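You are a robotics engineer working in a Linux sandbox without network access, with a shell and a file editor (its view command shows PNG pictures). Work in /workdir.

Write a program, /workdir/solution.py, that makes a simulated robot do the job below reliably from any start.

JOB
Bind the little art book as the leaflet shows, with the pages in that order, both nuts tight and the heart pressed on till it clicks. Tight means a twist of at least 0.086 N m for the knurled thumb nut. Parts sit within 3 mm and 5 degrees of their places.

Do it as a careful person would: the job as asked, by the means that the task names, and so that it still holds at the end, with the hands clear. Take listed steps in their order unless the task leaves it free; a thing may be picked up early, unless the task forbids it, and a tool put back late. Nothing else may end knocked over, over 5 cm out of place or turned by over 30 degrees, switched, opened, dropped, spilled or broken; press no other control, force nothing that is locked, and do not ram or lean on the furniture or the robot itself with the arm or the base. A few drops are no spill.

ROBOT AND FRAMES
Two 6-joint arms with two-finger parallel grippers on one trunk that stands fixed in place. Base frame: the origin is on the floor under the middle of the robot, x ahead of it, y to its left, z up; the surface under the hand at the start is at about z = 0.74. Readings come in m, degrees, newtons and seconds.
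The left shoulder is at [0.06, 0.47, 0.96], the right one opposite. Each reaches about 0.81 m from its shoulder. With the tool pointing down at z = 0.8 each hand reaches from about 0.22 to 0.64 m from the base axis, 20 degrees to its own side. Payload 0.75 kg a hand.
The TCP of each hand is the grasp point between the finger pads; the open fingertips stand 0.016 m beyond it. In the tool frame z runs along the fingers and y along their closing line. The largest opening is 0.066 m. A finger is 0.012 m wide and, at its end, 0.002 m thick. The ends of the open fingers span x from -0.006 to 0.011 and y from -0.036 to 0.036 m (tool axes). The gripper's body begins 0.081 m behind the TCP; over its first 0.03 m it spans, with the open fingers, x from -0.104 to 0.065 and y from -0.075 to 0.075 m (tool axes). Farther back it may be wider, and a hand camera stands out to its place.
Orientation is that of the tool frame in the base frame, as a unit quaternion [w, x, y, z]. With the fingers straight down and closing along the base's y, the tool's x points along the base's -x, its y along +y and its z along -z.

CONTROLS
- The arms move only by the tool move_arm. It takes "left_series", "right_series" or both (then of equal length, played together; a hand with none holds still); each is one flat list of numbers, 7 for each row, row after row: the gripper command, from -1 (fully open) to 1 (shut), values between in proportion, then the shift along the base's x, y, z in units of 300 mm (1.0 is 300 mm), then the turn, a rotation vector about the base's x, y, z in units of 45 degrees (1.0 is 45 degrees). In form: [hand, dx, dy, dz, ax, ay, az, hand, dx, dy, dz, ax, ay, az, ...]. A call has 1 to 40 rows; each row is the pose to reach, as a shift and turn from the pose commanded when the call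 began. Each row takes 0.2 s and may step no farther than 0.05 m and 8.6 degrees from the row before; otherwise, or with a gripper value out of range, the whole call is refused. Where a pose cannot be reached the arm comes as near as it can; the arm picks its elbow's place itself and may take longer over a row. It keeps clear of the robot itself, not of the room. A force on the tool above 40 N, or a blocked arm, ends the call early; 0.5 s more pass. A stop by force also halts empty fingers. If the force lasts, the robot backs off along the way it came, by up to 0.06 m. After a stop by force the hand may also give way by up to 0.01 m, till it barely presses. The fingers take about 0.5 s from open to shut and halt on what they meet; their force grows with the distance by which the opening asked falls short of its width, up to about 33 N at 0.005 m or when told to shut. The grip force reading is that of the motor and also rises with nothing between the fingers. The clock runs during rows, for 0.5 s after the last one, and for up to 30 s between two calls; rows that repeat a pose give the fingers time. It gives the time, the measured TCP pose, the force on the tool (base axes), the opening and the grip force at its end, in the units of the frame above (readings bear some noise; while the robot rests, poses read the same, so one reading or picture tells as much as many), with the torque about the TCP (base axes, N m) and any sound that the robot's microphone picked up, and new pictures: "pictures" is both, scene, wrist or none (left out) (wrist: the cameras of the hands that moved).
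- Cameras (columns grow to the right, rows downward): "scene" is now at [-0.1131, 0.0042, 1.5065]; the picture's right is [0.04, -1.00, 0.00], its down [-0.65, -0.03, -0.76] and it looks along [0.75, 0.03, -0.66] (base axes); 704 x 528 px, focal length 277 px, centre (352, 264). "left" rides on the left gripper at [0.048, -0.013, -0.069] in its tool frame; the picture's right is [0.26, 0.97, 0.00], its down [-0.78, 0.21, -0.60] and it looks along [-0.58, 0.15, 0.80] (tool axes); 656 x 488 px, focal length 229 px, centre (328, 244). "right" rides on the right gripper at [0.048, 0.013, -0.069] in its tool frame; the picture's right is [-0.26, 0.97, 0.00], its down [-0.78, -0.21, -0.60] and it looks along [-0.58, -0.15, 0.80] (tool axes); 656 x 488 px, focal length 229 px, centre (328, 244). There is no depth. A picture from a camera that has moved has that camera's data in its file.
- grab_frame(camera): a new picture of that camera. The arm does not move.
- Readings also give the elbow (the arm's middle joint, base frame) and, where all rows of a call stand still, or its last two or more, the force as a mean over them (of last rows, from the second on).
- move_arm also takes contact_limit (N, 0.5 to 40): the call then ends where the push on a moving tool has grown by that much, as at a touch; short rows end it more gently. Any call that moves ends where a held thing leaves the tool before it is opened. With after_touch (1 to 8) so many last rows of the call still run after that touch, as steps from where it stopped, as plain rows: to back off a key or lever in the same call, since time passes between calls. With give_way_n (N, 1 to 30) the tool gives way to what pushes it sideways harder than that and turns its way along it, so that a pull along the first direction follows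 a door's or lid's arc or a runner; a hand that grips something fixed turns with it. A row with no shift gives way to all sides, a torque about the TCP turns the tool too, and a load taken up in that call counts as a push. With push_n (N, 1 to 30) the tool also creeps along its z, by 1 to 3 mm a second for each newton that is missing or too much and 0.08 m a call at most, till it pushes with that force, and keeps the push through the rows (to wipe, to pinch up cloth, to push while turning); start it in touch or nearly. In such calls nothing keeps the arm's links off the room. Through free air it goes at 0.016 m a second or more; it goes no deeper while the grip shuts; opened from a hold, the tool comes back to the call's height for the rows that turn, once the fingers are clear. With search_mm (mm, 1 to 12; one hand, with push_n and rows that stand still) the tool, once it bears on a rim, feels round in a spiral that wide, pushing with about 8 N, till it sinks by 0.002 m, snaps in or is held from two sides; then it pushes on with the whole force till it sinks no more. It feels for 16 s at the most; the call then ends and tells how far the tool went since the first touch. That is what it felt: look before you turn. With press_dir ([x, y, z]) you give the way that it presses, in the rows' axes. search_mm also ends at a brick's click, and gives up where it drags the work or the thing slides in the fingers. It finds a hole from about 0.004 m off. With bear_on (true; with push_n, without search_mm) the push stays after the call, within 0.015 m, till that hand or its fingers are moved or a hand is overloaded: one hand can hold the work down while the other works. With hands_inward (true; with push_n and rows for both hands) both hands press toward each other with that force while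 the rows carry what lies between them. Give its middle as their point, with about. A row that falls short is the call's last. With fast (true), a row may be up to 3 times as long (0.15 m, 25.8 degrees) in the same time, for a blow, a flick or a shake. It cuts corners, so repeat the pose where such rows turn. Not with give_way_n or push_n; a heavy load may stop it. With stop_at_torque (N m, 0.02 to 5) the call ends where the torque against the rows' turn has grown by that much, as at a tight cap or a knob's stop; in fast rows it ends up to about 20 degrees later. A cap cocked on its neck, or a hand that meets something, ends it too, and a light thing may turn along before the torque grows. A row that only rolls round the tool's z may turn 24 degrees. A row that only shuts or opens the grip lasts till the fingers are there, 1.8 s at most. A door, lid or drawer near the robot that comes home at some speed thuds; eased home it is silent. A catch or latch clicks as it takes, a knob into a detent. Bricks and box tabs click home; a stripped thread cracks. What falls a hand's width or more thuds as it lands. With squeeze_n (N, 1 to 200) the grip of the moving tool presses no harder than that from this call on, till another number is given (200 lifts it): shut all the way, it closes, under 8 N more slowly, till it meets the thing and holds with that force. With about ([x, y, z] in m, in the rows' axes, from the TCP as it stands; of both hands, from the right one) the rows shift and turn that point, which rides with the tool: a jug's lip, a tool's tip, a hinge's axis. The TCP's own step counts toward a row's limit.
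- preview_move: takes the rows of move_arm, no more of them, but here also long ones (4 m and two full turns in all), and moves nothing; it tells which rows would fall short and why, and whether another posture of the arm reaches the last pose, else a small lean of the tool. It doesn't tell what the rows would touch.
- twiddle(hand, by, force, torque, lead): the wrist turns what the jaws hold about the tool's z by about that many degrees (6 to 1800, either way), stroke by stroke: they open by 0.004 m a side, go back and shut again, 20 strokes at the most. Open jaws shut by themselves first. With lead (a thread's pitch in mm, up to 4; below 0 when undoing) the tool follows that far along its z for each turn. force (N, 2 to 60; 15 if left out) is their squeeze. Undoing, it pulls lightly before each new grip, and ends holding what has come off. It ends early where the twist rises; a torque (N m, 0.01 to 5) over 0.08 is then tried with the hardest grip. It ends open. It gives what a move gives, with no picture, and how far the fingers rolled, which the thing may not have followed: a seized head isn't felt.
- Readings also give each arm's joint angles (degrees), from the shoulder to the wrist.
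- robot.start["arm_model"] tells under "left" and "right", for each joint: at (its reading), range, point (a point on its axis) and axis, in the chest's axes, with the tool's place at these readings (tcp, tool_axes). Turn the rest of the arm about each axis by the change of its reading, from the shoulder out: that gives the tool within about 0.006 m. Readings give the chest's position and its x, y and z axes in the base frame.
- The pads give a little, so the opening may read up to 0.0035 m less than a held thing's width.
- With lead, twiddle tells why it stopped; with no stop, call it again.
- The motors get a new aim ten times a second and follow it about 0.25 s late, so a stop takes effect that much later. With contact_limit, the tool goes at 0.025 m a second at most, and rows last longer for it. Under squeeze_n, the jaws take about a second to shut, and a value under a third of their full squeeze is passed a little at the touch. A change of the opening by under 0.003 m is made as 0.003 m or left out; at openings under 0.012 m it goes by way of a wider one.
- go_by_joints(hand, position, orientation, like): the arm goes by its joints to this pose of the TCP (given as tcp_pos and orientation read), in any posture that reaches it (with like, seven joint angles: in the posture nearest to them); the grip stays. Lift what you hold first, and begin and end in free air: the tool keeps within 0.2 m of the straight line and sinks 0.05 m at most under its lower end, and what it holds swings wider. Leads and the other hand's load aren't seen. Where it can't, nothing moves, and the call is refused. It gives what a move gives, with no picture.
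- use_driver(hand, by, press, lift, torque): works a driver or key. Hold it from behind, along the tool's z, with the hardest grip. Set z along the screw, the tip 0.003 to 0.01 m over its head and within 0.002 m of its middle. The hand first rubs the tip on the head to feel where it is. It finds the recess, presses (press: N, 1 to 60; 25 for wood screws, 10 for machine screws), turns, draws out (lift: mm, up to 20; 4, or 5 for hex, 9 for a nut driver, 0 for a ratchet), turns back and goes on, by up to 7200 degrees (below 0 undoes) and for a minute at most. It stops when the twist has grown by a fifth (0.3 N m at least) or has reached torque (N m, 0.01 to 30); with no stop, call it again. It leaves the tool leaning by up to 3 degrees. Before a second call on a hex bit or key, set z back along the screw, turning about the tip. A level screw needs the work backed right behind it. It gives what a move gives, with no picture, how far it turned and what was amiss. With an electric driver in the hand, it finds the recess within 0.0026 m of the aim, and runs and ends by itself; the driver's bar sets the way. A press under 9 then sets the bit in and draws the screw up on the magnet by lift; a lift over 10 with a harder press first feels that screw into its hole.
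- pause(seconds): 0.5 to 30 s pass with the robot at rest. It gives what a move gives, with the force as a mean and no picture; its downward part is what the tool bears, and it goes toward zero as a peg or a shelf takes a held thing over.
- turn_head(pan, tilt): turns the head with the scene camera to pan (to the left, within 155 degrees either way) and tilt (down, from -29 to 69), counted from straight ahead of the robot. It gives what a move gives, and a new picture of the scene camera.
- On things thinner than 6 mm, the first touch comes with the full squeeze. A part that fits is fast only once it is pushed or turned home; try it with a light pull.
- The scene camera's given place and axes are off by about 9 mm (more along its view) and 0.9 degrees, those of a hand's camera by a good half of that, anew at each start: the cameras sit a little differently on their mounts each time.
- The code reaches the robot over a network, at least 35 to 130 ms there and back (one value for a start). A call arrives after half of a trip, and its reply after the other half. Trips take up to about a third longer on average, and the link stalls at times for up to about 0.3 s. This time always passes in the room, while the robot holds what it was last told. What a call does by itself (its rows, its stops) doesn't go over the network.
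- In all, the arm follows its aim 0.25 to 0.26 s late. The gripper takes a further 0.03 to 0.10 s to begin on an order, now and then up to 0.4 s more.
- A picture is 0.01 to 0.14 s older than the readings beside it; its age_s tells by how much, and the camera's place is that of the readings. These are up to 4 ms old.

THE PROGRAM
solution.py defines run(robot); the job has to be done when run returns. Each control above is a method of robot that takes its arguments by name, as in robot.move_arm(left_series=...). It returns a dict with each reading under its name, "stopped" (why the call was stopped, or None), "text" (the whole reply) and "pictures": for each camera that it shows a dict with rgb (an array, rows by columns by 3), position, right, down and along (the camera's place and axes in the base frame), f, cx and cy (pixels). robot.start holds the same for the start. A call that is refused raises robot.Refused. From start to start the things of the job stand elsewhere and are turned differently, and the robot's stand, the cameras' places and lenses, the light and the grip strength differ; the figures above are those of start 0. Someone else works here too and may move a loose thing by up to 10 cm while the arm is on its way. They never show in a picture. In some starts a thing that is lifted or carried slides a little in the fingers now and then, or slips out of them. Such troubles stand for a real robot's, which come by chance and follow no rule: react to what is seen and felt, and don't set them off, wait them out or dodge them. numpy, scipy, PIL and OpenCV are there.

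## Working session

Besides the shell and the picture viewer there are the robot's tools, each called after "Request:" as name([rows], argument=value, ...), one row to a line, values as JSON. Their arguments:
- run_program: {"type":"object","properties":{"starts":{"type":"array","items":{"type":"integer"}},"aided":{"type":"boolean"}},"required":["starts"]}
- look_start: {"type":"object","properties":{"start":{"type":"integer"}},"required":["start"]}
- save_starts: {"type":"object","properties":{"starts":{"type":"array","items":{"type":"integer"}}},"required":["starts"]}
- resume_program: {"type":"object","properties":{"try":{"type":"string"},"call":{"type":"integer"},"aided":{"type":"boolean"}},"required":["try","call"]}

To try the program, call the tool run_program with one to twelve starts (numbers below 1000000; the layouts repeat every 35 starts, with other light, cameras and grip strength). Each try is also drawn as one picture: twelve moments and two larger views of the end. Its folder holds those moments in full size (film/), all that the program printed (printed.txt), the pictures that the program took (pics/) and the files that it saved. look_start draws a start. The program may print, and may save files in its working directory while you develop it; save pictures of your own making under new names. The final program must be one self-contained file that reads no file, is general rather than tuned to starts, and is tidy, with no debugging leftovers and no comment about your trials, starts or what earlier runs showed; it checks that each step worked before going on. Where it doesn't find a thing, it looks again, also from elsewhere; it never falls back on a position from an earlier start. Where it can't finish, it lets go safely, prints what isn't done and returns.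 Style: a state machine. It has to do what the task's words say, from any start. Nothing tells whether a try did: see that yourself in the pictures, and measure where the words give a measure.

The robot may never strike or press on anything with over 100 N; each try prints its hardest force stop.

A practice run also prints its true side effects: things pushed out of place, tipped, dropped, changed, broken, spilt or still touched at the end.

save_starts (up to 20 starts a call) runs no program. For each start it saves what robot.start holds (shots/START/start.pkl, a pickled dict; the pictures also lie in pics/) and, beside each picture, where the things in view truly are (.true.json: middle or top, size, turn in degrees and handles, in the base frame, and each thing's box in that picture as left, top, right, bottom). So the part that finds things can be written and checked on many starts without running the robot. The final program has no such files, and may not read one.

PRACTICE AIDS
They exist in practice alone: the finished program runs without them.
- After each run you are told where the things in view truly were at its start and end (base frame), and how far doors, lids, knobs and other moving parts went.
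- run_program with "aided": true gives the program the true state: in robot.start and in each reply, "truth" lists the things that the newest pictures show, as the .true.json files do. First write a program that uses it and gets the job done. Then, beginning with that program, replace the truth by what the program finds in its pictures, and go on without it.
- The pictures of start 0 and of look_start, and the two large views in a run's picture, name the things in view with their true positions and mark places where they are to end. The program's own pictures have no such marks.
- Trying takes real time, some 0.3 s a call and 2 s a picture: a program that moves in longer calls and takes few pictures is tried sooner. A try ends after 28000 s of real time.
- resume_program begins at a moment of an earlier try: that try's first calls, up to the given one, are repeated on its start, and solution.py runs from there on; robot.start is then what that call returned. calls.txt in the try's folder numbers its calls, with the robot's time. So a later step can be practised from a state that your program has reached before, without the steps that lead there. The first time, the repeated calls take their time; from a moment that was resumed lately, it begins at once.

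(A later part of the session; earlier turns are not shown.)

```bash
cd /workdir; cat src/g_job.py
```

```text
# ---------------------------------------------------------------------------------------------
# The job
# ---------------------------------------------------------------------------------------------

class State(Enum):
    SURVEY = auto()
    PLAN = auto()
    LOOK = auto()
    SEARCH = auto()
    LOCATE = auto()
    DRAG = auto()
    PICK = auto()
    SET_DOWN = auto()
    THREAD = auto()
    SEAT = auto()
    SCREW = auto()
    TIGHTEN = auto()
    PRESS = auto()
    CHECK = auto()
    RECOVER = auto()
    FINISH = auto()
    DONE = auto()


RELEASE_HEIGHT = 3 * MM
PATIENCE = 90  # steps without a part being added to the book
# How far a held part may slide (mm) and swivel (degrees), along and about the tool's axes.
PLAY = {PAGE: (3, 0.25, 3, 0.6, 3, 0.6), NUT: (1.5, 0.25, 0.5, 0.05, 0.05, 0.05), HEART: (2, 0.25, 1, 0.6, 1.2, 3.5)}
# Where a nut is tried on its post (mm, along the tool's x and y); the first is surely beside the hole.
PROBES = ((0, 5), (0, 0), (2.2, 0), (-1.6, 0), (4.4, 0), (1.1, -2), (1.1, 2), (3.3, 2), (3.3, -2), (-1.1, -2), (-1.1, 2),
          (6.6, 0), (5.5, 2), (5.5, -2))
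# A nut runs free for about six turns and is seated after seven; it takes more where the thread catches late.
FREE_RUN, MOST_TURNS = 2260 * DEG, 3600 * DEG
TIGHT = 0.14  # N m: the twist that is asked for, with a margin for the fingertips' friction on the cover
PROOFS = 3  # tests that a nut has to withstand, and one more for each in which it gives


class Binder(Workshop):
    """The states of the job; each does one step, checks it, and names the next state."""

    def __init__(self, robot):
        super().__init__(robot)
        self.part = self.move = self.failed = self.trouble = self.doubted = None
        self.steps = self.setbacks = self.helps = self.record = 0
        self.slack = []  # the nuts that are on, but not known to be tight
        self.proofs = {}  # for those that resist, how many tests they have withstood
        self.twists = {nut: [] for nut in self.nuts}
        self.turned = dict.fromkeys(self.nuts, 0.0)
        self.complaints, self.clues = [], []

    def step(self, state):
        self.steps += 1
        if len(self.seats) > self.record:
            self.record, self.steps = len(self.seats), 0
        if self.steps > PATIENCE and not self.carried or self.steps > PATIENCE + 10:
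            state = State.FINISH
        try:
            return getattr(self, "do_" + state.name.lower())()
        except (Setback, self.robot.Refused, ValueError) as setback:
            log("SETBACK", state.name, repr(setback), "" if isinstance(setback, Setback) else __import__("traceback").format_exc())  #DEV
            self.setbacks += 1
            self.failed = self.failed if state is State.RECOVER else state
            return State.RECOVER

    # Finding and planning

    def do_survey(self):
        self.survey()
        log("lost", [part.name for part in self.parts if part.lost])  #DEV
        return State.PLAN if self.back.lost else State.LOCATE

    def next_parts(self):
        """The parts of which one has to be moved next, and the places that it may go to."""
        step = gap(self.back.pose, self.site)
        if np.linalg.norm(step[:3]) > 10 * MM or np.linalg.norm(step[3:]) > 10 * DEG:
            return [self.back], [self.site]
        order = [*itertools.chain(*(([page], self.spacers) for page in self.pages)), [self.front], self.nuts, self.nuts,
                 [self.heart]]
        parts = [part for part in order[len(self.seats) - 1] if part not in self.seats]
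        shape, seat = parts[0].shape, self.stack_top @ shift(z=parts[0].shape.thickness)
        if shape is NUT:
            return parts, [seat @ shift(*self.free_post) @ turn("z", yaw * DEG) for yaw in range(0, 360, 15)]
        if shape is HEART:
            return parts, [self.stack_top @ HEART_SEAT]
        return parts, [seat @ level(0, 0, RELEASE_HEIGHT, k * np.pi) for k in range(shape.symmetry)]

    @property
    def free_post(self):
        seats = [self.seats[nut][0, 3] for nut in self.nuts if nut in self.seats]
        return POSTS[1] if seats and seats[0] < 0 else POSTS[0]

    def do_plan(self):
        self.setbacks = self.helps = 0
        for part in self.parts:
            if part.pose is None or part is self.top and part.lost:
                return self.miss(part)
        if self.slack:
            self.part = self.slack[0]
            return State.TIGHTEN
        if not self.loose:
            return State.FINISH
        if self.loose == [self.heart] and self.clicked:
            return State.CHECK
        if self.site is None:
            self.site = choose_site(self)
            log("site", apply(self.site, BACK_COVER.middle) * 1000)  #DEV
        for part in (*self.nuts, self.heart) if len(self.seats) < 3 and self.steps < PATIENCE / 2 else ():
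            if (planner := Planner(self, part)).awkward() and (move := planner.aside([])):
                return self.adopt(move)
        parts, places = self.next_parts()
        planners = [Planner(self, part) for part in parts if not part.lost]
        if not planners:
            return self.miss(parts[0])
        planners.sort(key=lambda planner: planner.starts[0][0] if planner.starts else np.inf)
        ways = Planner.direct, Planner.by_stop, Planner.by_drag, Planner.by_clearing, Planner.by_shifting
        for means, planner in itertools.product(ways, planners):
            if move := means(planner, places):
                return self.adopt(move)
        if self.doubted is not parts[0]:
            self.doubted = parts[0]
            return self.miss(parts[0])
        self.complaints.append(f"No hand can take the {parts[0].name} where it lies.")
        return State.FINISH

    def adopt(self, move):
        self.move, self.part = move, move.part
        log("PLAN", self.part.name, move.arm.side, move.way.name, self.part.middle * 1000, move.target[:3, 3] * 1000, move.cost)  #DEV
        return State.LOOK

    def miss(self, part, views=()):
        """Note that a part is not where some pictures should show it, so that it is searched for."""
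        self.part, self.clues, part.lost = part, list(views), True
        self.trouble = self.mat[:3, 3] if part.pose is None else part.middle
        return State.SEARCH

    def do_look(self):
        part, expected = self.part, self.part.pose
        self.take(self.move.arm)
        views = self.close_views(part.middle, expected @ self.move.hold.tool)
        pose = examine(views, part, expected)
        if pose is None:
            return self.miss(part, views)
        self.settle(part, pose)
        step = gap(expected, part.pose)
        log("  seen", step[:3] * 1000, step[3:] / DEG)  #DEV
        if np.linalg.norm(step[:3]) > 5 * MM or np.linalg.norm(step[3:]) > 10 * DEG:
            return State.PLAN
        return State.DRAG if self.move.way is Way.DRAG else State.PICK

    def do_search(self):
        """Look round the place of some trouble, ever wider while the part in work is not found."""
        part, views, self.clues = self.part, self.clues, []
        for inner, outer in (0.0, 0.12), (0.12, 0.25), (0.25, 0.9):
            views += self.look_round(self.trouble, inner, outer)
            self.review(part, views, self.trouble, outer)
            log("  searched", outer, len(views), [part.name for part in self.parts if part.lost])  #DEV
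            if part.lost:
                continue
            if self.over_post(part):
                self.mount(part)
                part.on_posts = True
            return State.SEAT if self.over_posts(part) else State.LOCATE
        self.complaints.append(f"The {part.name} cannot be found.")
        return State.FINISH

    def over_posts(self, part):
        """Whether a loose board lies with its holes at the posts."""
        return part.shape in BOARDS and part not in self.seats and distance(part.pose, self.back.pose) < 8 * MM

    def over_post(self, part):
        """Whether a loose nut stands with its hole at the free post."""
        return (part.shape is NUT and part not in self.seats and self.top is self.front
                and distance(part.pose, self.back.pose @ shift(*self.free_post)) < 3 * MM)

    def book_views(self, point):
        tool = self.back.pose @ pointing((1 + self.arm.sign) * np.pi / 2, -20 * DEG)
        return self.close_views(point, tool)

    def do_locate(self):
        top = self.top
        if top.pose is None:
            return self.miss(top)
        self.take(self.best_arm(top.middle))
        views = self.book_views(top.middle)
        for guess in self.top_guesses():
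            if (pose := examine(views, top, guess)) is not None:
                log("  located", gap(top.pose, pose)[:3] * 1000, gap(top.pose, pose)[3:] / DEG)  #DEV
                self.settle(top, pose)
                return State.PLAN
        return self.miss(top, views)

    # Moving parts

    def reach_round(self, tool, opening, depth):
        """Come down to a pose with the fingers open; the last stretch, of that depth, is straight."""
        arm = self.arm
        arm.set_opening(opening)
        self.travel(arm.drawn_in(shift(z=depth + 30 * MM) @ tool))
        if arm.home_in(shift(z=depth) @ tool, np.eye(4), 1.2 * MM, tries=4) > 2.5 * MM:
            raise Setback("the hand does not come to rest over the " + self.part.name)
        short = arm.sink(arm.tool[2, 3] - tool[2, 3])
        if distance(arm.tool, tool) > 2.5 * MM and short < 1.5 * MM:
            arm.creep(gap(arm.tool, tool)[:3] * [1, 1, 0])
        return short

    def take_hold(self):
        part, arm, hold = self.part, self.arm, self.move.hold
        short = self.reach_round(part.pose @ hold.tool, hold.opening, hold.depth + 2 * MM)
        log("  sunk", short * 1000, gap(arm.tool, part.pose @ hold.tool)[:3] * 1000)  #DEV
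        if short > min(hold.depth - 1.2 * MM, 3 * MM):
            raise Setback("the fingers do not get round the " + part.name)
        if hold.width:
            arm.ease()
            arm.squeeze(15 if part.shape in BOARDS else 30)
            log("  gripped", arm.opening * 1000, arm.reply[arm.side + "_gripper_force"])  #DEV
            if not arm.grips(hold.width):
                raise Setback("the fingers have not closed on the " + part.name)

    def do_drag(self):
        part, arm, pinched = self.part, self.arm, self.move.hold.width > 0
        self.take_hold()
        way = gap(part.pose, self.move.target)[:3] * [1, 1, 0]
        end = shift(*way) @ arm.tool
        self.settle(part, shift(*way) @ part.pose)
        if pinched:
            arm.glide(end, speed=0.04)
            arm.release()
        else:
            arm.glide(shift(*way / np.linalg.norm(way) * RAKE_GAP) @ end, end, speed=0.04)
        arm.rise(self.clear_height())
        return State.LOCATE if part in self.seats else State.PLAN

    def do_pick(self):
        part, arm, hold = self.part, self.arm, self.move.hold
        self.take_hold()
        held = inverse(arm.tool) @ part.pose
        self.carried, self.held = part, shift(y=(inverse(hold.tool) - held)[1, 3]) @ held
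        self.setbacks, part.on_posts = 0, False
        arm.rise(30 * MM)
        log("  lifted", arm.opening * 1000)  #DEV
        if not arm.grips(hold.width):
            raise Setback("the " + part.name + " has stayed behind")
        return self.delivery()

    def delivery(self):
        """The state that brings the carried part to its target."""
        if self.move.way is Way.SET_DOWN or self.part is self.back:
            return State.SET_DOWN
        return {NUT: State.SCREW, HEART: State.PRESS}.get(self.part.shape, State.THREAD)

    def in_hand(self):
        """Measure how the carried part sits in the fingers. The pads centre it between them, so it
        can only slide and swivel in their plane. Returns the picture, with the part masked."""
        part, hold, view = self.carried, self.move.hold, self.snap()
        tool = view.camera @ inverse(self.arm.camera_in_tool())
        play = np.multiply(PLAY.get(part.shape, PLAY[PAGE]), [MM] * 3 + [DEG] * 3)
        free = play > [0.3 * MM] * 3 + [1 * DEG] * 3
        held = nudge(gap(np.eye(4), self.held @ hold.tool) * free) @ inverse(hold.tool)
        pose, count, share = fit([view], part, tool @ held, play, (20, 12, 6, 3, 2), axes=inverse(held))
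        log("  in hand", count, share, gap(np.eye(4), inverse(tool) @ pose @ hold.tool) / ([MM] * 3 + [DEG] * 3))  #DEV
        seen = count >= 8 and share > (0.25 if part.shape in BOARDS else 0.4)
        if not self.arm.grips(hold.width) or not seen and part.shape is not NUT:
            raise Setback("the " + part.name + " does not show in the hand")
        self.held = inverse(tool) @ pose if seen else held
        view.hide(apply(inverse(view.camera) @ tool @ self.held, part.corners()), 3)
        return view

    @property
    def load(self):
        """The pose of the carried part."""
        return self.arm.tool @ self.held

    def lower(self, z, stride=5 * MM):
        """Lower the carried part to a height. Returns by how much it has stayed above."""
        return self.arm.sink(self.load[2, 3] - z, stride)

    def let_go(self, pose):
        arm = self.arm
        arm.ease()
        arm.release()
        self.carried.pose, self.carried = pose, None
        arm.rise(self.clear_height())

    def clear_height(self):
        """How far the hand has to rise to be clear of what it has been working on."""
        near = self.back.pose is not None and distance(self.arm.tool, self.back.pose) < 0.1
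        return np.clip(near * (self.tips[2, 3] + 35 * MM - self.arm.tool[2, 3]) if near else 0, 30 * MM, 0.1)

    def do_set_down(self):
        part, arm, target = self.part, self.arm, self.move.target
        self.travel(arm.drawn_in(shift(z=35 * MM) @ target @ inverse(self.held)))
        if part is not self.back:
            with contextlib.suppress(Setback):
                self.in_hand()
        arm.home_in(shift(z=4 * MM) @ target, self.held, 2 * MM, tries=2)
        short = self.lower(target[2, 3] - 0.5 * MM)
        overhang = part.lowest(self.load) - apply(arm.tool, hand_points(arm.opening))[:, 2].min()
        log("  set down", short * 1000, overhang * 1000)  #DEV
        if short > 4 * MM + max(0.0, overhang):
            raise Setback("something lies under the " + part.name)
        self.let_go(level(*target[:2, 3], part.lowest(target) + part.shape.thickness, yaw_of(target)))
        if self.setbacks:
            return State.SEARCH
        return State.LOCATE if part is self.back else State.PLAN

    # Boards

    def find_posts(self, view, posts=POSTS):
        """Refine the book's place by the tips of its posts. Returns their frame, or None if one does not show."""
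        spread = np.array([0.7 * MM, 0.7 * MM, 0.5 * MM, 1e-4, 1e-4, 0.8 * DEG])
        tips, _, _ = fit([view], Part("posts", Pins(posts), ()), self.tips, spread, (4, 3, 2))
        shares = [fit([view], Part("post", Pins([post]), ()), tips, spread / 100, (2,))[2] for post in posts]
< truncated lines 313-397 >
...d @ inverse(over))
        self.let_go(self.stack_top @ over)
        return State.SEAT

    def on_posts(self, views, seat):
        """Find the board in work on the posts, on its seat or caught above it; None if it is not there."""
        fits = [fit(views, self.part, shift(z=rise) @ seat, ANYHOW, (12, 8, 4, 2, 2))
                for rise in np.arange(0, self.tips[2, 3] - seat[2, 3] + 5 * MM, 8 * MM)]
        pose, count, share = max(fits, key=lambda found: found[1])
        log("  seated", count, share, gap(seat, pose)[:3] * 1000, gap(seat, pose)[3:] / DEG)  #DEV
        there = count >= 25 and share > 0.45 and distance(pose, seat) < 8 * MM and abs(gap(seat, pose)[5]) < 8 * DEG
        return pose if there else None

    def do_seat(self):
        """Check that a board has gone all the way down the posts, and help it if it has not."""
        part, over = self.part, self.facing(self.part.pose)
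        seat = self.stack_top @ over

        def down(pose):
            return (apply(pose, POSTS)[:, 2] - seat[2, 3]).max() < 2.2 * MM

        self.take(self.arm or self.best_arm(part.middle)).set_opening(FULL_OPENING)
        views = [self.snap()]
        pose = self.on_posts(views, seat)
        if pose is None or not down(pose):
            views = self.book_views(apply(seat, part.shape.middle))
            pose = self.on_posts(views, seat)
        if pose is None:
            self.helps += 1
            return self.miss(part, views) if self.helps < 3 else State.LOCATE
        if down(pose):
            self.place_book(pose @ inverse(over))
            self.bind(part, over)
            self.find_posts(views[-1])
            return State.PLAN
        part.pose, part.lost, part.on_posts = pose, False, True
        self.helps += 1
        if self.helps > 2:
            return State.PLAN
        arm = self.touch(pose[:3, 3])
        for _ in range(2):
            arm.sink(arm.tool[2, 3] - seat[2, 3] - FINGERTIP[2] + 2 * MM)
            arm.wiggle(7 * DEG)
        arm.ease()
        arm.rise(self.clear_height())
        return State.SEAT

    def touch(self, point):
        """Bring the shut fingertips down on a point of the book. Returns the arm."""
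        arm = self.take(self.best_arm(point))
        tool = turn("z", yaw_of(self.back.pose)) @ pointing((1 + arm.sign) * np.pi / 2)
        tool = shift(*point - tool[:3, :3] @ FINGERTIP) @ tool
        self.reach_round(tool, 0.0, 3 * MM)
        return arm

    # Nuts

    def feel_for_tip(self, goal):
        """Touch the post with the nut, here and there round a goal, till it sinks deeper than it did before."""
        arm, axes, heights = self.arm, goal @ inverse(self.held), []
        for x, y in PROBES:
            arm.home_in(shift(*axes[:2, :2] @ [x * MM, y * MM], 3 * MM) @ goal, self.held, 0.6 * MM, tries=3)
            self.lower(goal[2, 3] - 6 * MM, 1.5 * MM)
            drop = gap(self.load, goal)[2]
            log("  probe", x, y, axes[:3, :3].T @ gap(goal, self.load)[:3] * 1000, arm.preload * 1000, arm.force)  #DEV
            if drop > 4.2 * MM:
                raise Setback("the nut has missed the post")
            if heights and drop > 1.2 * MM:
                return
            heights.append(self.load[2, 3])
            goal = shift(z=np.median(heights) - goal[2, 3]) @ goal
            arm.rise(8 * MM)
        raise Setback("the nut does not go over the post")

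    def mount(self, nut):
        """Note that a nut is on the free post. Working on it may shake the other one loose."""
        self.slack, self.carried = [nut, *(other for other in self.nuts if other in self.seats)], None
        self.proofs, self.twists[nut] = {other: PROOFS - 1 for other in self.slack[1:]}, []
        self.bind(nut, shift(*self.free_post) @ shift(z=NUT.thickness + 4 * MM))

    def do_screw(self):
        """Set a nut on its post and give it its first turn."""
        part, arm, post = self.part, self.arm, self.free_post
        seat = shift(*post) @ shift(z=NUT.thickness)
        over = inverse(self.tips) @ arm.wound_back(self.tips @ seat @ inverse(self.held)) @ self.held
        self.beside_posts(self.tips @ over, post[None])
        self.feel_for_tip(self.aim_at_posts(self.in_hand(), post[None]) @ over)
        self.mount(part)
        self.turned[part] = 0.0
        self.light_stroke()
        log("  started", gap(self.tips @ over, self.load)[:3] * 1000)  #DEV
        arm.release()
        arm.rise(30 * MM)
        return State.PLAN

    def find_nut(self):
        """Find the nut in work on its post. Returns the point of the cover under it, or None if it has come off."""
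        part = self.part
        views = self.close_views(part.middle, self.arm.wound_back(part.pose @ holds(NUT)[0].tool))
        self.find_book(views)
        pose, count, share = fit(views, part, part.pose, np.array([0.7 * MM, 0.7 * MM, 2 * MM, 1e-4, 1e-4, 1e-4]), (6, 4, 2, 2))
        log("  nut", count, share, (inverse(self.front.pose) @ pose)[:3, 3] * 1000, round(self.turned[part] / DEG))  #DEV
        if count < 12 or share < 0.4 or distance(pose, part.pose) > 2.5 * MM or min(marks_seen(views, part, pose)) < 1:
            pose = part.pose if part.on_posts else None
        return None if pose is None else np.r_[pose[:2, 3], self.front.pose[2, 3]]

    def do_tighten(self):
        """One stroke of the wrist: light while the nut runs free, firm near its seat, a test once it resists."""
        part = self.part
        arm = self.take(self.best_arm(part.middle))
        foot = self.find_nut()
        if foot is None:
            self.slack.remove(part)
            del self.seats[part]
            return self.miss(part)
        tool = arm.wound_back(shift(*foot) @ shift(z=FINGERTIP[2] + 1.5 * MM) @ pointing(0))
        self.dev_watch()  #DEV
        if part in self.proofs:
            # Closing along the spine, with the pads centred, the fingertips cannot catch on the cover's edge.
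            roll = (yaw_of(tool) - yaw_of(self.back.pose) - 110 * DEG) % np.pi
            self.grip_nut(tool @ turn("z", roll) @ shift(-FINGERTIP[0]))
            self.test_stroke()
        elif self.turned[part] + 2 * ROLL_RANGE > FREE_RUN:
            self.grip_nut(tool)
            self.firm_stroke()
        else:
            self.grip_nut(shift(z=4 * MM) @ tool)
            self.light_stroke()
        arm.release()
        arm.rise(30 * MM)
        self.dev_nut("released")  #DEV
        self.seats[part][2, 3] = self.seats[self.front][2, 3] + NUT.thickness + 4 * MM * max(0, 1 - self.turned[part] / FREE_RUN)
        if part in self.slack and self.turned[part] > MOST_TURNS:
            self.slack.remove(part)
            self.complaints.append("A nut is down, but has not been felt to be tight.")
        self.steps -= 2
        return State.PLAN if self.slack else State.LOCATE

    def grip_nut(self, tool):
        hold, self.part.on_posts = holds(NUT)[0], False
        self.reach_round(tool, hold.opening, 4 * MM)
        self.arm.squeeze(200)
        if not self.arm.grips(hold.width):
            raise Setback("the nut is not between the fingers")
        self.part.on_posts = True
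        self.dev_nut("gripped")  #DEV

    def light_stroke(self):
        """Turn the nut as far as the wrist goes, following it down its thread."""
        arm, before = self.arm, self.arm.roll_left
        arm.roll(before, 12 * DEG, push_n=6, stop_at_torque=0.08)
        self.turned[self.part] += before - arm.roll_left
        arm.take_aim()

    def twist_on(self, angle):
        """Turn the gripped nut a little further. Returns the twist that it takes."""
        arm = self.arm
        arm.roll(angle, 5 * DEG)
        self.turned[self.part] += angle
        self.dev_nut("twist", round(self.turned[self.part] / DEG), arm.twist, arm.force, arm.opening * 1000, arm.tool[:3, 3] * 1000)  #DEV
        return arm.twist

    def resisted(self, twists):
        """Whether some twists exceed, by what is asked for, the friction that was felt while the nut ran."""
        return np.mean(twists) > np.mean(sorted(self.twists[self.part])[:4]) + TIGHT

    def firm_stroke(self):
        """Press the stack together with the fingertips and turn on, till the nut resists or the pads slip round it."""
        arm, twists = self.arm, self.twists[self.part]
        arm.bear_down(22, 1.5 * MM)
        opening, first = arm.opening, len(twists)
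        while arm.roll_left > 15 * DEG:
            arm.bear_down(22)
            twists.append(self.twist_on(15 * DEG))
            if len(twists) > first + 1 and self.resisted(twists[-2:]) or arm.opening < opening - 0.7 * MM:
                self.proofs[self.part] = 0
                return

    def test_stroke(self):
        """Turn on by small steps, too few for the fingertips' friction to build up, till the nut resists."""
        arm, part = self.arm, self.part
        arm.bear_down(26, 1.5 * MM)
        arm.bear_down(26)
        twists = [self.twist_on(3 * DEG) for _ in range(6)]
        while len(twists) < 10 and not self.resisted(twists[-4:]):
            twists.append(self.twist_on(3 * DEG))
        log("  test", np.mean(twists[1:4]), np.mean(twists[-4:]), np.mean(sorted(self.twists[part])[:4]))  #DEV
        self.proofs[part] += 1 if self.resisted(twists[-4:]) else -1
        if self.proofs[part] == PROOFS:
            self.slack.remove(part)
        elif self.proofs[part] < 0:
            del self.proofs[part]

    def dev_watch(self):  #DEV
        if "truth" not in self.robot.start or self.turned[self.part] + 2 * ROLL_RANGE < FREE_RUN:  #DEV
            return  #DEV
        self.robot.turn_head(pan=150, tilt=0)  #DEV
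        self.robot.grab_frame(camera=[a.side for a in self.arms if a is not self.arm][0])  #DEV
        for yaw, lean in (0, -10), (0, 10), (90, 0), (-90, 0), (40, 0), (-40, 0):  #DEV
            self.look_at(self.front.middle, yaw * DEG, lean * DEG, 0.11)  #DEV
            names = [x["name"] for x in self.robot.grab_frame(camera=self.arm.side)["truth"]]  #DEV
            if all(any(word in name for name in names) for word in ("nut", "back")):  #DEV
                return  #DEV

    def dev_nut(self, *tag):  #DEV
        t = self.arm.reply.get("truth", [])  #DEV
        back = [x for x in t if "back" in x["name"]] or [x for x in t if "front" in x["name"]]  #DEV
        nuts = [(x["name"][-1], round((back[0]["yaw"] - x["yaw"]) % 360)) for x in t if back and "nut" in x["name"] and x["centre"][2] > 0.79]  #DEV
        log("  ", *tag, nuts, [x["name"][:1] + str(x["yaw"]) for x in back])  #DEV

    # The heart

    @property
    def clicked(self):
        return any(arm.clicked for arm in self.arms)

    def push_till_click(self, forces):
        """Push ever harder till the heart clicks, then take the hand off it."""
        arm = self.arm
        for force in forces:
            if not arm.clicked:
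                arm.bear_down(force)
                log("  push", force, arm.force, arm.tool[:3, 3] * 1000)  #DEV
        arm.bear_down(0)
        arm.release()
        arm.rise(self.clear_height())

    def do_press(self):
        """Set the heart on its stud and push it home, as hard as the grip on it allows."""
        arm = self.arm
        self.travel(shift(z=35 * MM) @ self.front.pose @ HEART_SEAT @ inverse(self.held))
        self.find_book([self.in_hand()])
        seat, arm.clicked = self.front.pose @ HEART_SEAT, False
        arm.home_in(shift(z=STUD[2] + 2 * MM) @ seat, self.held, 0.6 * MM)
        self.heart.pose, self.carried = seat, None
        arm.sink(self.load[2, 3] - seat[2, 3], 2 * MM)
        log("  heart", (inverse(seat) @ self.load)[:3, 3] * 1000, gap(seat, self.load)[3:] / DEG)  #DEV
        self.push_till_click((12, 18, 24))
        return State.CHECK

    def do_check(self):
        """See that the heart sits as it should. If it has not clicked, press on its top, or else take it off again."""
        part = self.part = self.heart
        self.take(self.arm or self.best_arm(self.front.middle))
        views = self.book_views(apply(self.front.pose, STUD))
        with contextlib.suppress(Setback):
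            self.find_book(views)
        seat = self.front.pose @ HEART_SEAT
        pose, count, share = fit(views, part, seat, np.array([5 * MM, 5 * MM, 2 * MM, 0.02, 0.02, 0.2]), (12, 8, 4, 2, 2))
        log("  check", self.clicked, count, share, (inverse(seat) @ pose)[:3, 3] * 1000, gap(seat, pose)[3:] / DEG)  #DEV
        if count < 15 or share < 0.4:
            for arm in self.arms:
                arm.clicked = False
            return self.miss(part, views)
        part.pose, in_place = pose, distance(pose, seat) < 3 * MM
        if self.clicked:
            self.bind(part, HEART_SEAT)
            if not in_place or abs(gap(seat, pose)[5]) > 5 * DEG:
                self.complaints.append("The heart sits askew.")
        elif in_place and not self.helps:
            self.helps += 1
            self.touch(apply(pose, HEART.middle))
            self.push_till_click((15, 22, 29, 36))
            return State.CHECK
        return State.PLAN

    # Trouble and the end

    def do_recover(self):
        """With the part still in hand: try again, then put it back, then lay it down on the spot.
        With an empty hand: get clear and look at what has happened."""
        if self.failed is State.SURVEY:
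            return State.SURVEY
        arm, part = self.take(self.arm or self.arms[0]), self.carried
        if self.setbacks == 1 or part is None:
            self.trouble = arm.tool[:3, 3]
        if part and arm.grips(self.move.hold.width):
            if self.setbacks <= 3:
                arm.rise(self.clear_height())
                if self.setbacks == 3:
                    self.move = replace(self.move, target=part.pose, way=Way.SET_DOWN)
                return self.delivery()
            self.lower(TABLE_TOP + part.shape.thickness)
        if part:
            part.pose = level(*self.load[:2, 3], MAT_TOP + part.shape.thickness, yaw_of(self.load))
            self.carried, part.lost, self.trouble = None, True, part.middle
        if arm.grip == 1:
            arm.release()
        arm.rise(self.clear_height())
        if self.part is None:
            return State.PLAN
        return State.SEAT if self.part.pose is not None and self.over_posts(self.part) else State.SEARCH

    def do_finish(self):
        with contextlib.suppress(Setback, self.robot.Refused):
            if self.carried:
                self.lower(TABLE_TOP + self.carried.shape.thickness)
                self.let_go(self.load)
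            if self.arm:
                self.take(self.arm)
                self.park()
        left = [part.name for part in self.loose] + ["tightening of a nut"] * bool(self.slack)
        print(*self.complaints, "Not done: " + ", ".join(left) + "." if left else "The book is bound.")
        return State.DONE


def run(robot):
    binder, state = Binder(robot), State.SURVEY
    while state is not State.DONE:
        state = binder.step(state)
```

```bash
cd /workdir; sed -n 310,400p src/g_job.py
```

```text
        spread = np.array([0.7 * MM, 0.7 * MM, 0.5 * MM, 1e-4, 1e-4, 0.8 * DEG])
        tips, _, _ = fit([view], Part("posts", Pins(posts), ()), self.tips, spread, (4, 3, 2))
        shares = [fit([view], Part("post", Pins([post]), ()), tips, spread / 100, (2,))[2] for post in posts]
        log("  posts", np.array(shares), gap(self.tips, tips)[:3] * 1000, gap(self.tips, tips)[5] / DEG)  #DEV
        if min(shares) < 0.35:
            return None
        self.place_book(tips)
        return tips

    def top_guesses(self):
        """Where the book's uppermost board may be: where it was, or turned about one of the posts."""
        angles, posts = np.array([12, -12, 24, -24, 36, -36]) * DEG, apply(self.back.pose, POSTS)
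        return [self.top.pose] + [shift(*post) @ turn("z", angle) @ shift(*-post) @ self.top.pose
                                  for angle in angles for post in posts]

    def find_book(self, views):
        """Refine the book's place by its uppermost board."""
        fits = []
        for guess in self.top_guesses():
            fits.append(fit(views, self.top, guess, ANYHOW * [1, 1, 0.5, 1, 1, 1], (12, 6, 4, 2, 2)))
            if fits[-1][2] > 0.65:
                break
        pose, count, share = max(fits, key=lambda found: found[1])
        log("  book", len(fits), count, share, gap(self.top.pose, pose)[:3] * 1000, gap(self.top.pose, pose)[3:] / DEG)  #DEV
        if count < 15 or share < 0.45:
            raise Setback("the book is not where it was")
        self.place_book(levelled(pose) @ inverse(self.seats[self.top]))

    def aim_at_posts(self, view, posts=POSTS):
        """The frame between the tips, as they show in a picture or else as the uppermost board does."""
        undisturbed = self.top is not self.front and not self.setbacks
        tips = self.find_posts(view, posts) if undisturbed else None
        if tips is None:
            self.find_book([view])
            tips = self.find_posts(view, posts)
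        return self.tips if tips is None else tips

    def beside_posts(self, goal, posts=POSTS):
        """Bring the load near a goal, to where the camera sees the tips past it and past the fingers."""
        view, relief = self.in_hand(), self.relief()
        sight = cv2.distanceTransform(np.pad(view.clear, 1), cv2.DIST_L2, 3)
        points = apply(self.tips, np.concatenate([posts, posts - [0, 0, 6 * MM]]))
        steps, options = lattice(range(-90, 91, 6), range(-78, 79, 6), (20, 35, 50)), []
        for yaw in np.arange(-30, 31, 15):
            tool = goal @ turn("z", yaw * DEG) @ inverse(self.held)
            pixels = view.pixels(apply(inverse(tool @ self.arm.camera_in_tool()), points - steps[:, None]))
            margins = map_coordinates(sight, pixels.T[::-1] + 1, order=0).min(0)
            costs = np.linalg.norm(steps, axis=1) / MM + abs(yaw) + 8 * np.maximum(0, 14 - margins)
            options += [(cost, shift(*step) @ tool) for cost, step in zip(costs, steps)]
        for cost, pose in sorted(options, key=lambda option: option[0]):
            if self.arm.spare(pose) > 5 * MM and self.room(self.arm, pose, relief) > 10 * MM:
                log("  beside", cost, gap(goal, pose @ self.held)[:3] * 1000, gap(goal, pose @ self.held)[5] / DEG)  #DEV
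                return self.travel(pose)
        raise Setback("the hand cannot get near the posts")

    def facing(self, pose):
        """The seat on top of the stack for the board in work, the way round that is nearest to a pose."""
        halves = round(wrap(yaw_of(pose) - yaw_of(self.back.pose)) / np.pi) * (self.part.shape.symmetry - 1)
        return level(0, 0, self.part.shape.thickness, halves * np.pi)

    def work_down(self, z, stride, wiggles):
        """Lower the carried board to a height; where it catches, bear on it lightly and wiggle it.
        Returns whether it has got there."""
        arm, angles = self.arm, [angle * DEG for angle in range(3, 3 + wiggles)]
        while (short := self.lower(z, stride)) > 1.5 * MM:
            while self.load[2, 3] - z > short - 1.2 * MM:
                log("  caught", short * 1000, gap(self.load, self.tips @ self.facing(self.move.target))[:3] * 1000, arm.force)  #DEV
                if not angles:
                    return False
                arm.bear_down(7)
                arm.wiggle(angles.pop(0))
        return True

    def do_thread(self):
        """Put a board over the tips, past the step where the posts widen, and down to the stack."""
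        arm, over = self.arm, self.facing(self.move.target)
        self.beside_posts(self.tips @ over)
        tips = self.aim_at_posts(self.in_hand())
        arm.home_in(shift(z=1.5 * MM) @ tips @ over, self.held, 0.6 * MM)
        start, lowest = (tips @ over)[2, 3], (self.stack_top @ over)[2, 3] + RELEASE_HEIGHT
        if not self.work_down(start - 4 * MM, 3 * MM, wiggles=1):
            raise Setback("the holes have missed the posts")
        if self.work_down(np.clip(lowest, start - 10 * MM, start - 8 * MM), 4 * MM, wiggles=3):
            self.work_down(lowest, 7 * MM, wiggles=2)
        if self.part is self.front:
            arm.wiggle(2.5 * DEG)  # It ends at the step, and may rest there on one side unfelt.
        log("  threaded", gap(self.stack_top @ over, self.load)[:3] * 1000, gap(self.stack_top @ over, self.load)[5] / DEG, arm.force)  #DEV
        self.place_book(self.load @ inverse(over))
        self.let_go(self.stack_top @ over)
        return State.SEAT
```

```bash
cd /workdir; cat src/a_core.py
```

```text
"""Bind the art book: stack pages, spacers and front cover on the posts, screw on the nuts, press on the heart."""

import contextlib
import functools
import itertools
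from dataclasses import dataclass, replace
from enum import Enum, auto

import cv2
import numpy as np
from scipy.ndimage import gaussian_filter1d, map_coordinates
from scipy.spatial.transform import Rotation

np.set_printoptions(linewidth=200, suppress=True)  #DEV
MM = 0.001
DEG = np.pi / 180


def log(*a):  #DEV
    with open("notes.txt", "a") as f:  #DEV
        print(*[np.round(x, 2) if isinstance(x, (np.ndarray, float, np.floating)) else x for x in a], file=f)  #DEV


class Setback(Exception):
    """A step has not worked; the state machine decides how to go on."""


# ---------------------------------------------------------------------------------------------
# Poses, as 4 x 4 matrices
# ---------------------------------------------------------------------------------------------

def shift(x=0.0, y=0.0, z=0.0):
    pose = np.eye(4)
    pose[:3, 3] = x, y, z
    return pose


def turn(axis, angle):
    i, j = {"x": (1, 2), "y": (2, 0), "z": (0, 1)}[axis]
    pose = np.eye(4)
    pose[i, i] = pose[j, j] = np.cos(angle)
    pose[j, i], pose[i, j] = np.sin(angle), -np.sin(angle)
    return pose


def rigid(position, rotation):
    pose = shift(*position)
    pose[:3, :3] = rotation
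    return pose


def nudge(step):
    """The pose for a shift (step[:3]) and a rotation vector (step[3:])."""
    return rigid(step[:3], cv2.Rodrigues(np.array(step[3:], float))[0])


def inverse(pose):
    return rigid(-pose[:3, 3] @ pose[:3, :3], pose[:3, :3].T)


def apply(pose, points):
    return np.asarray(points) @ pose[:3, :3].T + pose[:3, 3]


def gap(start, end):
    """Shift and rotation vector from one pose to another, in the axes that both are given in."""
    rotation = Rotation.from_matrix(end[:3, :3] @ start[:3, :3].T)
    return np.r_[end[:3, 3] - start[:3, 3], rotation.as_rotvec()]


def moved(pose, step):
    """The pose after a step as gap gives it."""
    return rigid(pose[:3, 3] + step[:3], nudge(step)[:3, :3] @ pose[:3, :3])


def level(x, y, z, yaw):
    return shift(x, y, z) @ turn("z", yaw)


def yaw_of(pose):
    return np.arctan2(pose[1, 0], pose[0, 0])


def levelled(pose):
    return level(*pose[:3, 3], yaw_of(pose))


def wrap(angle):
    return (angle + np.pi) % (2 * np.pi) - np.pi


def distance(a, b):
    """Distance of two poses as seen from above."""
    return np.hypot(*(a[:2, 3] - b[:2, 3]))


def pointing(yaw, lean=0.0):
    """A tool that points down. At yaw 0 its camera is on the robot's side; a lean about the
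    closing line takes the wrist toward the camera's side."""
    return turn("z", yaw) @ turn("y", np.pi - lean)


# ---------------------------------------------------------------------------------------------
# The arms
# ---------------------------------------------------------------------------------------------

UPPER_ARM = np.array([0.06, 0.0, 0.3])
FOREARM, HAND = 0.3, 0.1998
WRIST_REACH = 0.595
FULL_OPENING, ROLL_RANGE = 0.066, 158 * DEG
FINGERTIP, PAD_WIDTH = np.array([3.4, 0.0, 16.3]) * MM, 13 * MM
LINK_MASSES = 0.8, 0.7, 0.9
# A joint trails its aim by sag + sense * friction; both grow with the joint's load (deg, deg / N m).
SAG = np.array([[0, -0.146, 0.457, 0.016, 0, 0], [0, -0.139, -0.3, -0.67, -0.24, 0]]) * DEG
COMPLIANCE = np.array([1.2, 0.22, 0.27, 1.0, 0.35, 7.0]) * DEG
FRICTION = np.array([[0.18, 0.104, 0.2, 0.05, 0.05, 0.3], [0, 0.081, 0.053, 0.34, 0.39, 0]]) * DEG


def pose_read(reply, side):
    w, x, y, z = reply[side + "_orientation"]
    return rigid(reply[side + "_tcp_pos"], Rotation.from_quat([x, y, z, w]).as_matrix())


def camera_given(picture):
    axes = np.array([picture["right"], picture["down"], picture["along"]]).T
    return rigid(picture["position"], Rotation.from_matrix(axes).as_matrix())


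class Arm:
    """One arm: its kinematics, the flaws of its readings, and moves that make up for friction."""

    # The flaws are what the readings do not show: joint zeros, the shoulder's pose, the camera's mount.
    spread = np.r_[[3 * DEG] * 6, [6 * MM] * 3, [0.5 * DEG] * 3, [5 * MM] * 3, [0.5 * DEG] * 3]

    def __init__(self, robot, side):
        self.robot, self.side = robot, side
        self.sign = 1 if side == "left" else -1
        model = robot.start["arm_model"][side]
        self.shoulder = np.round(np.add(robot.start["chest position"], model["point"][1]), 3)
        self.limits = np.delete(model["range"], 2, axis=0).T * DEG
        self.mount = rigid(
            np.array([47.8, -12.7 * self.sign, -69.4]) * MM,
            Rotation.from_matrix([[0.2559 * self.sign, -0.7756, -0.5772],
                                  [0.9667, 0.2053 * self.sign, 0.1528 * self.sign],
                                  [0.0, -0.5969, 0.8022]]).as_matrix())
        self.flaws = np.zeros(18)
        self.grip, self.clicked = -1.0, False
        self.bias, self.pictures = np.zeros(3), 0
        self.extra_lag = {1: np.zeros(6), -1: np.zeros(6)}
        self.note(robot.start)
        self.lose_aim()

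    # Kinematics

    def chain(self, q):
        """The frames of the six joints for the ideal arm; the last one is the tool's."""
        base = shift(*self.shoulder) @ turn("z", -self.sign * q[0])
        upper = base @ turn("y", q[1])
        elbow = upper @ shift(*UPPER_ARM) @ turn("y", q[2])
        fore = elbow @ shift(z=FOREARM) @ turn("z", -self.sign * q[3])
        wrist = fore @ turn("y", q[4])
        return base, upper, elbow, fore, wrist, wrist @ shift(z=HAND) @ turn("z", -self.sign * q[5])

    def ideal_joints(self, tool):
        wrist = tool[:3, 3] - HAND * tool[:3, 2] - self.shoulder
        span, upper = np.linalg.norm(wrist), np.linalg.norm(UPPER_ARM)
        kink = np.arctan2(UPPER_ARM[0], UPPER_ARM[2])
        bend = np.arccos(np.clip((span**2 - upper**2 - FOREARM**2) / (2 * upper * FOREARM), -1, 1))
        pan = np.arctan2(wrist[1], wrist[0])
        lift = (np.arccos(wrist[2] / span) - kink
                - np.arctan2(FOREARM * np.sin(bend), upper + FOREARM * np.cos(bend)))
        rest = (turn("z", pan) @ turn("y", lift + bend + kink))[:3, :3].T @ tool[:3, :3]
        return np.array([-self.sign * pan, lift, bend + kink,
                         -self.sign * np.arctan2(rest[1, 2], rest[0, 2]),
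                         np.arccos(np.clip(rest[2, 2], -1, 1)),
                         -self.sign * np.arctan2(rest[2, 1], -rest[2, 0])])

    def footing(self, flaws):
        return shift(*self.shoulder) @ nudge(flaws[6:12]) @ shift(*-self.shoulder)

    def tool_at(self, q, flaws=None):
        """Where the tool truly is when the joints read q."""
        flaws = self.flaws if flaws is None else flaws
        return self.footing(flaws) @ self.chain(q + flaws[:6])[-1]

    def camera_in_tool(self):
        return moved(self.mount, self.flaws[12:])

    def camera_at(self, q, flaws):
        return self.tool_at(q, flaws) @ moved(self.mount, flaws[12:])

    def joints_for(self, tool):
        """The joint readings that truly put the tool there."""
        return self.ideal_joints(inverse(self.footing(self.flaws)) @ tool) - self.flaws[:6]

    def spare(self, tool):
        """How much reach is left at that pose; negative where the arm cannot get there."""
        q = self.joints_for(tool)
        margins = np.minimum(q - self.limits[0], self.limits[1] - q)
        if np.delete(margins, 1).min() < 4 * DEG:
            return -1.0
        wrist = apply(inverse(self.footing(self.flaws)) @ tool, [0, 0, -HAND])
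        return min(WRIST_REACH - np.linalg.norm(wrist - self.shoulder),
                   WRIST_REACH - np.linalg.norm(self.chain(q)[3][:3, 3] - self.shoulder) + 6 * MM,
                   0.3 * (margins[1] - 0.7 * DEG), 0.2 * (q[4] - 9 * DEG))

    def outward(self, tool):
        """The level direction from the shoulder to the wrist."""
        way = (apply(tool, [0, 0, -HAND]) - self.shoulder) * [1, 1, 0]
        return way / np.linalg.norm(way)

    def drawn_in(self, tool):
        """That pose, moved toward the shoulder if it lies a little out of reach."""
        return shift(*self.outward(tool) * 1.3 * np.clip(self.spare(tool), -0.1, 0)) @ tool

    @property
    def tool(self):
        return self.tool_at(self.joints)

    def torques(self, frames, point, weight):
        """What a weight at a point does about each joint's axis."""
        axes = [frame[:3, 1] if k in (1, 2, 4) else -self.sign * frame[:3, 2] for k, frame in enumerate(frames)]
        return (axes * np.cross(point - np.array(frames)[:, :3, 3], [0, 0, -weight])).sum(1)

    def lag(self, q, sense):
        """How far each joint's aim has to lie beyond q while the joint runs in that sense."""
        frames = self.chain(q)
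        _, shoulder, elbow, wrist, *_ = (frame[:3, 3] for frame in frames)
        centres = (shoulder + elbow) / 2, (elbow + wrist) / 2, apply(frames[4], [0, 0, 0.08])
        load = sum(self.torques(frames, centre, 9.81 * mass) * (np.arange(6) < joints)
                   for mass, centre, joints in zip(LINK_MASSES, centres, (2, 3, 5)))
        extra = ((1 + sense) * self.extra_lag[1] + (1 - sense) * self.extra_lag[-1]) / 2
        return SAG[0] + SAG[1] * load + sense * (FRICTION[0] + FRICTION[1] * abs(load)) + extra

    # Moves

    def note(self, reply):
        """Take in a reply. Joint angles and tool pose are both rounded, so they are fitted together."""
        self.reply = reply
        q = np.delete(reply[self.side + "_joint angles"], 2) * DEG
        here, rounding = self.chain(q)[-1], np.array([0.1 * MM] * 3 + [0.115 * DEG] * 3)
        slopes = np.array([gap(here, self.chain(q + 1e-4 * unit)[-1]) / 1e-4 / rounding for unit in np.eye(6)]).T
        miss = gap(here, shift(*self.bias) @ pose_read(reply, self.side)) / rounding
        self.joints = q + np.linalg.solve(slopes.T @ slopes + np.eye(6) / (0.1 * DEG) ** 2, slopes.T @ miss)
        self.opening = reply[self.side + "_grip_width"]
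        self.force = np.array(reply[self.side + "_force"])  #DEV
        self.clicked |= any(sound in reply["text"] for sound in ("click", "snap"))
        if [l for l in reply["text"].split("\n") if "heard" in l]:  #DEV
            log("  SOUND", [l for l in reply["text"].split("\n") if not l.startswith(("left", "right", "chest", "head", "t:"))], [k for k in reply if not k.startswith(("left", "right"))])  #DEV
        return reply

    def photograph(self):
        """Take a picture. The camera's place in it shows by how much the tool's reading is biased."""
        picture = self.robot.grab_frame(camera=self.side)["pictures"][self.side]
        self.pictures += 1
        bias = gap(pose_read(self.reply, self.side), camera_given(picture) @ inverse(self.mount))[:3]
        self.bias += (np.clip(bias, -2 * MM, 2 * MM) - self.bias) / self.pictures
        return picture

    def lose_aim(self):
        """Rows count from the motors' last aim. After a stop it can only be estimated."""
        self.sense, self.preload, self.aim_known = np.zeros(6), 0.0, False
        self.aim = self.chain(self.joints + self.lag(self.joints, self.sense))[-1]

    def take_aim(self):
        """Give the arm an absolute aim at its present place, so that later rows have a known origin."""
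        self.lose_aim()
        self.aim_known = True
        x, y, z, w = Rotation.from_matrix(self.aim[:3, :3]).as_quat().tolist()
        self.note(self.robot.go_by_joints(hand=self.side, position=self.aim[:3, 3].tolist(), orientation=[w, x, y, z]))

    def play(self, aims, **options):
        """Play aims (poses of the ideal arm) as rows. Returns whether they ran without a stop on torque."""
        for first in range(0, len(aims), 40):
            rows = []
            for aim in aims[first:first + 40]:
                step = gap(self.aim, aim) / ([0.3] * 3 + [45 * DEG] * 3)
                rows += [float(self.grip), *np.round(step, 7).tolist()]
            self.note(self.robot.move_arm(**{self.side + "_series": rows}, **options))
            self.aim = aim
            stopped = self.reply["stopped"] or "out of reach" in self.reply["text"] and "out of reach"
            if stopped:
                log("   STOPPED", stopped, [line for line in self.reply["text"].split("\n") if "reach" in line])  #DEV
                self.lose_aim()
                if "torque grew" in stopped:
                    return False
                raise Setback("a move was cut short: " + stopped)
        return True

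    def line(self, start, end, shares):
        """Poses on the straight way between two others; the tool turns as the joints take it."""
        first, last = self.joints_for(start), self.joints_for(end)
        return [rigid(start[:3, 3] + share * (end - start)[:3, 3], self.tool_at(first + share * (last - first))[:3, :3])
                for share in shares]

    def glide(self, *goals, speed=0.12):
        """Take the tool along straight lines through true poses; good to a millimetre or two."""
        aims, here, self.preload = [self.aim], self.tool, 0.0
        q = start = last = self.joints
        for goal in goals:
            way, change = (goal - here)[:3, 3], self.joints_for(goal) - self.joints_for(here)
            rows = int(max(np.linalg.norm(way) / (0.2 * speed), abs(change).max() / (6 * DEG))) + 2
            for pose in self.line(here, goal, (1 - np.cos(np.linspace(0, np.pi, rows + 1)[1:])) / 2):
                q = self.joints_for(pose)
                running = abs(q - last) > 0.05 * DEG
                self.sense, last = np.where(running, np.sign(q - last), self.sense), np.where(running, q, last)
                origin = aims[-1]
                step = gap(origin, self.chain(q + self.lag(q, self.sense))[-1])
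                pieces = int(max(np.linalg.norm(step[:3]) / 0.045, np.linalg.norm(step[3:]) / (8 * DEG))) + 1
                aims += [moved(origin, step * (k + 1) / pieces) for k in range(pieces)]
            here = goal
        self.play(aims[1:])
        miss = np.clip(q - self.joints, -0.4 * DEG, 0.4 * DEG) * (abs(q - start) > 0.5 * DEG)
        for sense, extra in self.extra_lag.items():
            extra += 0.15 * miss * (self.sense == sense)

    def rise(self, height):
        self.glide(self.drawn_in(shift(z=height) @ self.tool), speed=0.07)

    def creep(self, step):
        """Shift the aim without turning it. The motors follow that far more finely than a turn,
        provided that the joints already run in that sense."""
        ideal = self.chain(self.joints)[-1]
        probes = [self.ideal_joints(shift(*unit * MM) @ ideal) for unit in np.eye(3)]
        slopes = np.array([self.tool_at(q)[:3, 3] - self.tool[:3, 3] for q in probes]).T / MM
        before = self.joints
        self.play([shift(*np.linalg.solve(slopes, step)) @ self.aim])
        self.sense = np.where(abs(self.joints - before) > 0.15 * DEG, np.sign(self.joints - before), self.sense)

    def approach(self, tool):
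        """Axes (outward, sideways, up) for coming down to a pose, and how steep the way has to be
        for the shoulder and the forearm's roll to run as they will in a descent after it."""
        outward = self.outward(tool)
        axes = np.array([outward, np.cross([0, 0, 1], outward), [0, 0, 1]])
        above = shift(*np.array([2, 0, 20]) * MM @ axes) @ tool
        out, side, up = (self.joints_for(above) - self.joints_for(shift(*-axis * MM) @ above) for axis in axes)
        axes[1] *= 1 if side[3] * up[3] > 0 else -1
        return axes, np.clip(1.3 * out[1] / max(-up[1], 1e-5), 1.5, 30)

    def home_in(self, goal, held, tolerance, tries=6):
        """Bring the frame `held` (given in the tool) onto goal. It comes down from one side, so that
        no joint has to reverse on the way or in a descent after it. Returns the sideways miss."""
        tool = goal @ inverse(held)
        axes, steepness = self.approach(tool)
        slant = np.array([min(1, 4 / steepness), 0.8, min(4, steepness)]) * MM
        for left in reversed(range(tries)):
            self.glide(*(shift(*(lead * slant + [0, 0, rise * MM]) @ axes) @ tool for lead, rise in ((6.5, 11), (3, 7))),
                       speed=0.06)
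            if left and abs(gap(self.tool @ held, goal)[5]) > tolerance / (50 * MM):
                continue
            for lead, rise in (1.5, 4.5), (0.7, 2.5), (0.35, 1), *[(0.25, -0.25 * min(4, steepness))] * 2:
                miss = axes @ gap(self.tool @ held, goal)[:3]
                step = np.minimum(miss + lead * slant + [0, 0, rise * MM], 0)
                step[0] = max(step[0], step[2] / steepness)
                log("      home", lead, miss * 1000)  #DEV
                if step[2] < -0.6 * MM:
                    self.creep(step @ axes)
            miss = np.hypot(*gap(self.tool @ held, goal)[:2])
            log("    homed", self.side, round(steepness, 1), axes @ gap(self.tool @ held, goal)[:3] * 1000, gap(self.tool @ held, goal)[3:] / DEG)  #DEV
            if miss < tolerance:
                break
        return miss

    def sink(self, depth, stride=5 * MM):
        """Go straight down by depth, or till something bears the hand. Returns what is left of the way."""
        goal = self.tool[2, 3] - depth
        while (left := self.tool[2, 3] - goal) > 0.5 * MM and self.preload < 3 * MM:
            step = min(left, stride)
            self.creep([0, 0, -step])
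            self.preload = max(0.0, self.preload + step - left + self.tool[2, 3] - goal)
        return self.tool[2, 3] - goal

    def ease(self):
        """Take back a push, so that the hand stays where it is when it lets go."""
        if self.preload > 1.5 * MM:
            self.creep([0, 0, self.preload])
        self.preload = 0.0

    def wiggle(self, angle):
        """Roll the wrist to and fro, all else staying as it is."""
        height = self.tool[2, 3]
        self.play([self.aim @ turn("z", share * angle) for share in (1, 1, 0, -1, -1, 0, 1, 1, 0, -1, -1, 0)])
        self.preload = min(2 * MM, max(0.0, self.preload + self.tool[2, 3] - height))

    def bear_down(self, force, depth=0.0):
        """Push straight down with about that force on what the tool rests on, or will within depth."""
        q = self.joints_for(shift(z=-depth) @ self.tool)
        frames = self.chain(q + self.flaws[:6])
        self.sense, self.preload = np.zeros(6), 0.0
        q += self.lag(q, self.sense) + COMPLIANCE * self.torques(frames, frames[-1][:3, 3], force)
        step = gap(self.aim, self.chain(q)[-1])
        rows = int(np.linalg.norm(step[:3]) / (3 * MM)) + 1
        self.play([moved(self.aim, step * (k + 1) / rows) for k in range(rows)])

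    @property
    def twist(self):
        """The torque against screwing in, with the wrist's own friction."""
        return -np.dot(self.reply[self.side + "_ft_torque"], pose_read(self.reply, self.side)[:3, 2])

    def wound_back(self, tool):
        """That pose with the wrist rolled back as far as it goes, ready to screw something in."""
        return tool @ turn("z", self.sign * self.joints_for(tool)[5] - ROLL_RANGE)

    @property
    def roll_left(self):
        return ROLL_RANGE + self.sign * self.joints[5]

    def roll(self, angle, step, **options):
        """Roll the wrist as for screwing in. Returns whether it ran without a stop on torque."""
        rolls = np.linspace(0, angle, int(angle / step) + 2)[1:]
        return self.play([self.aim @ turn("z", roll) for roll in rolls], **options)

    def work_fingers(self, grip, **options):
        """Move the fingers alone. A hand that presses on something may count as short of its pose then."""
        self.grip = grip
        try:
            self.play([self.aim] * 2, **options)
        except Setback:
            self.take_aim()

    def set_opening(self, opening):
        self.work_fingers(float(np.clip(1 - 2 * opening / FULL_OPENING, -1, 1)))

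    def squeeze(self, force):
        self.work_fingers(1.0, squeeze_n=force)

    def grips(self, width):
        return self.grip == 1 and -4 * MM < self.opening - width < 2.5 * MM

    def release(self):
        self.set_opening(self.opening + 14 * MM)
```

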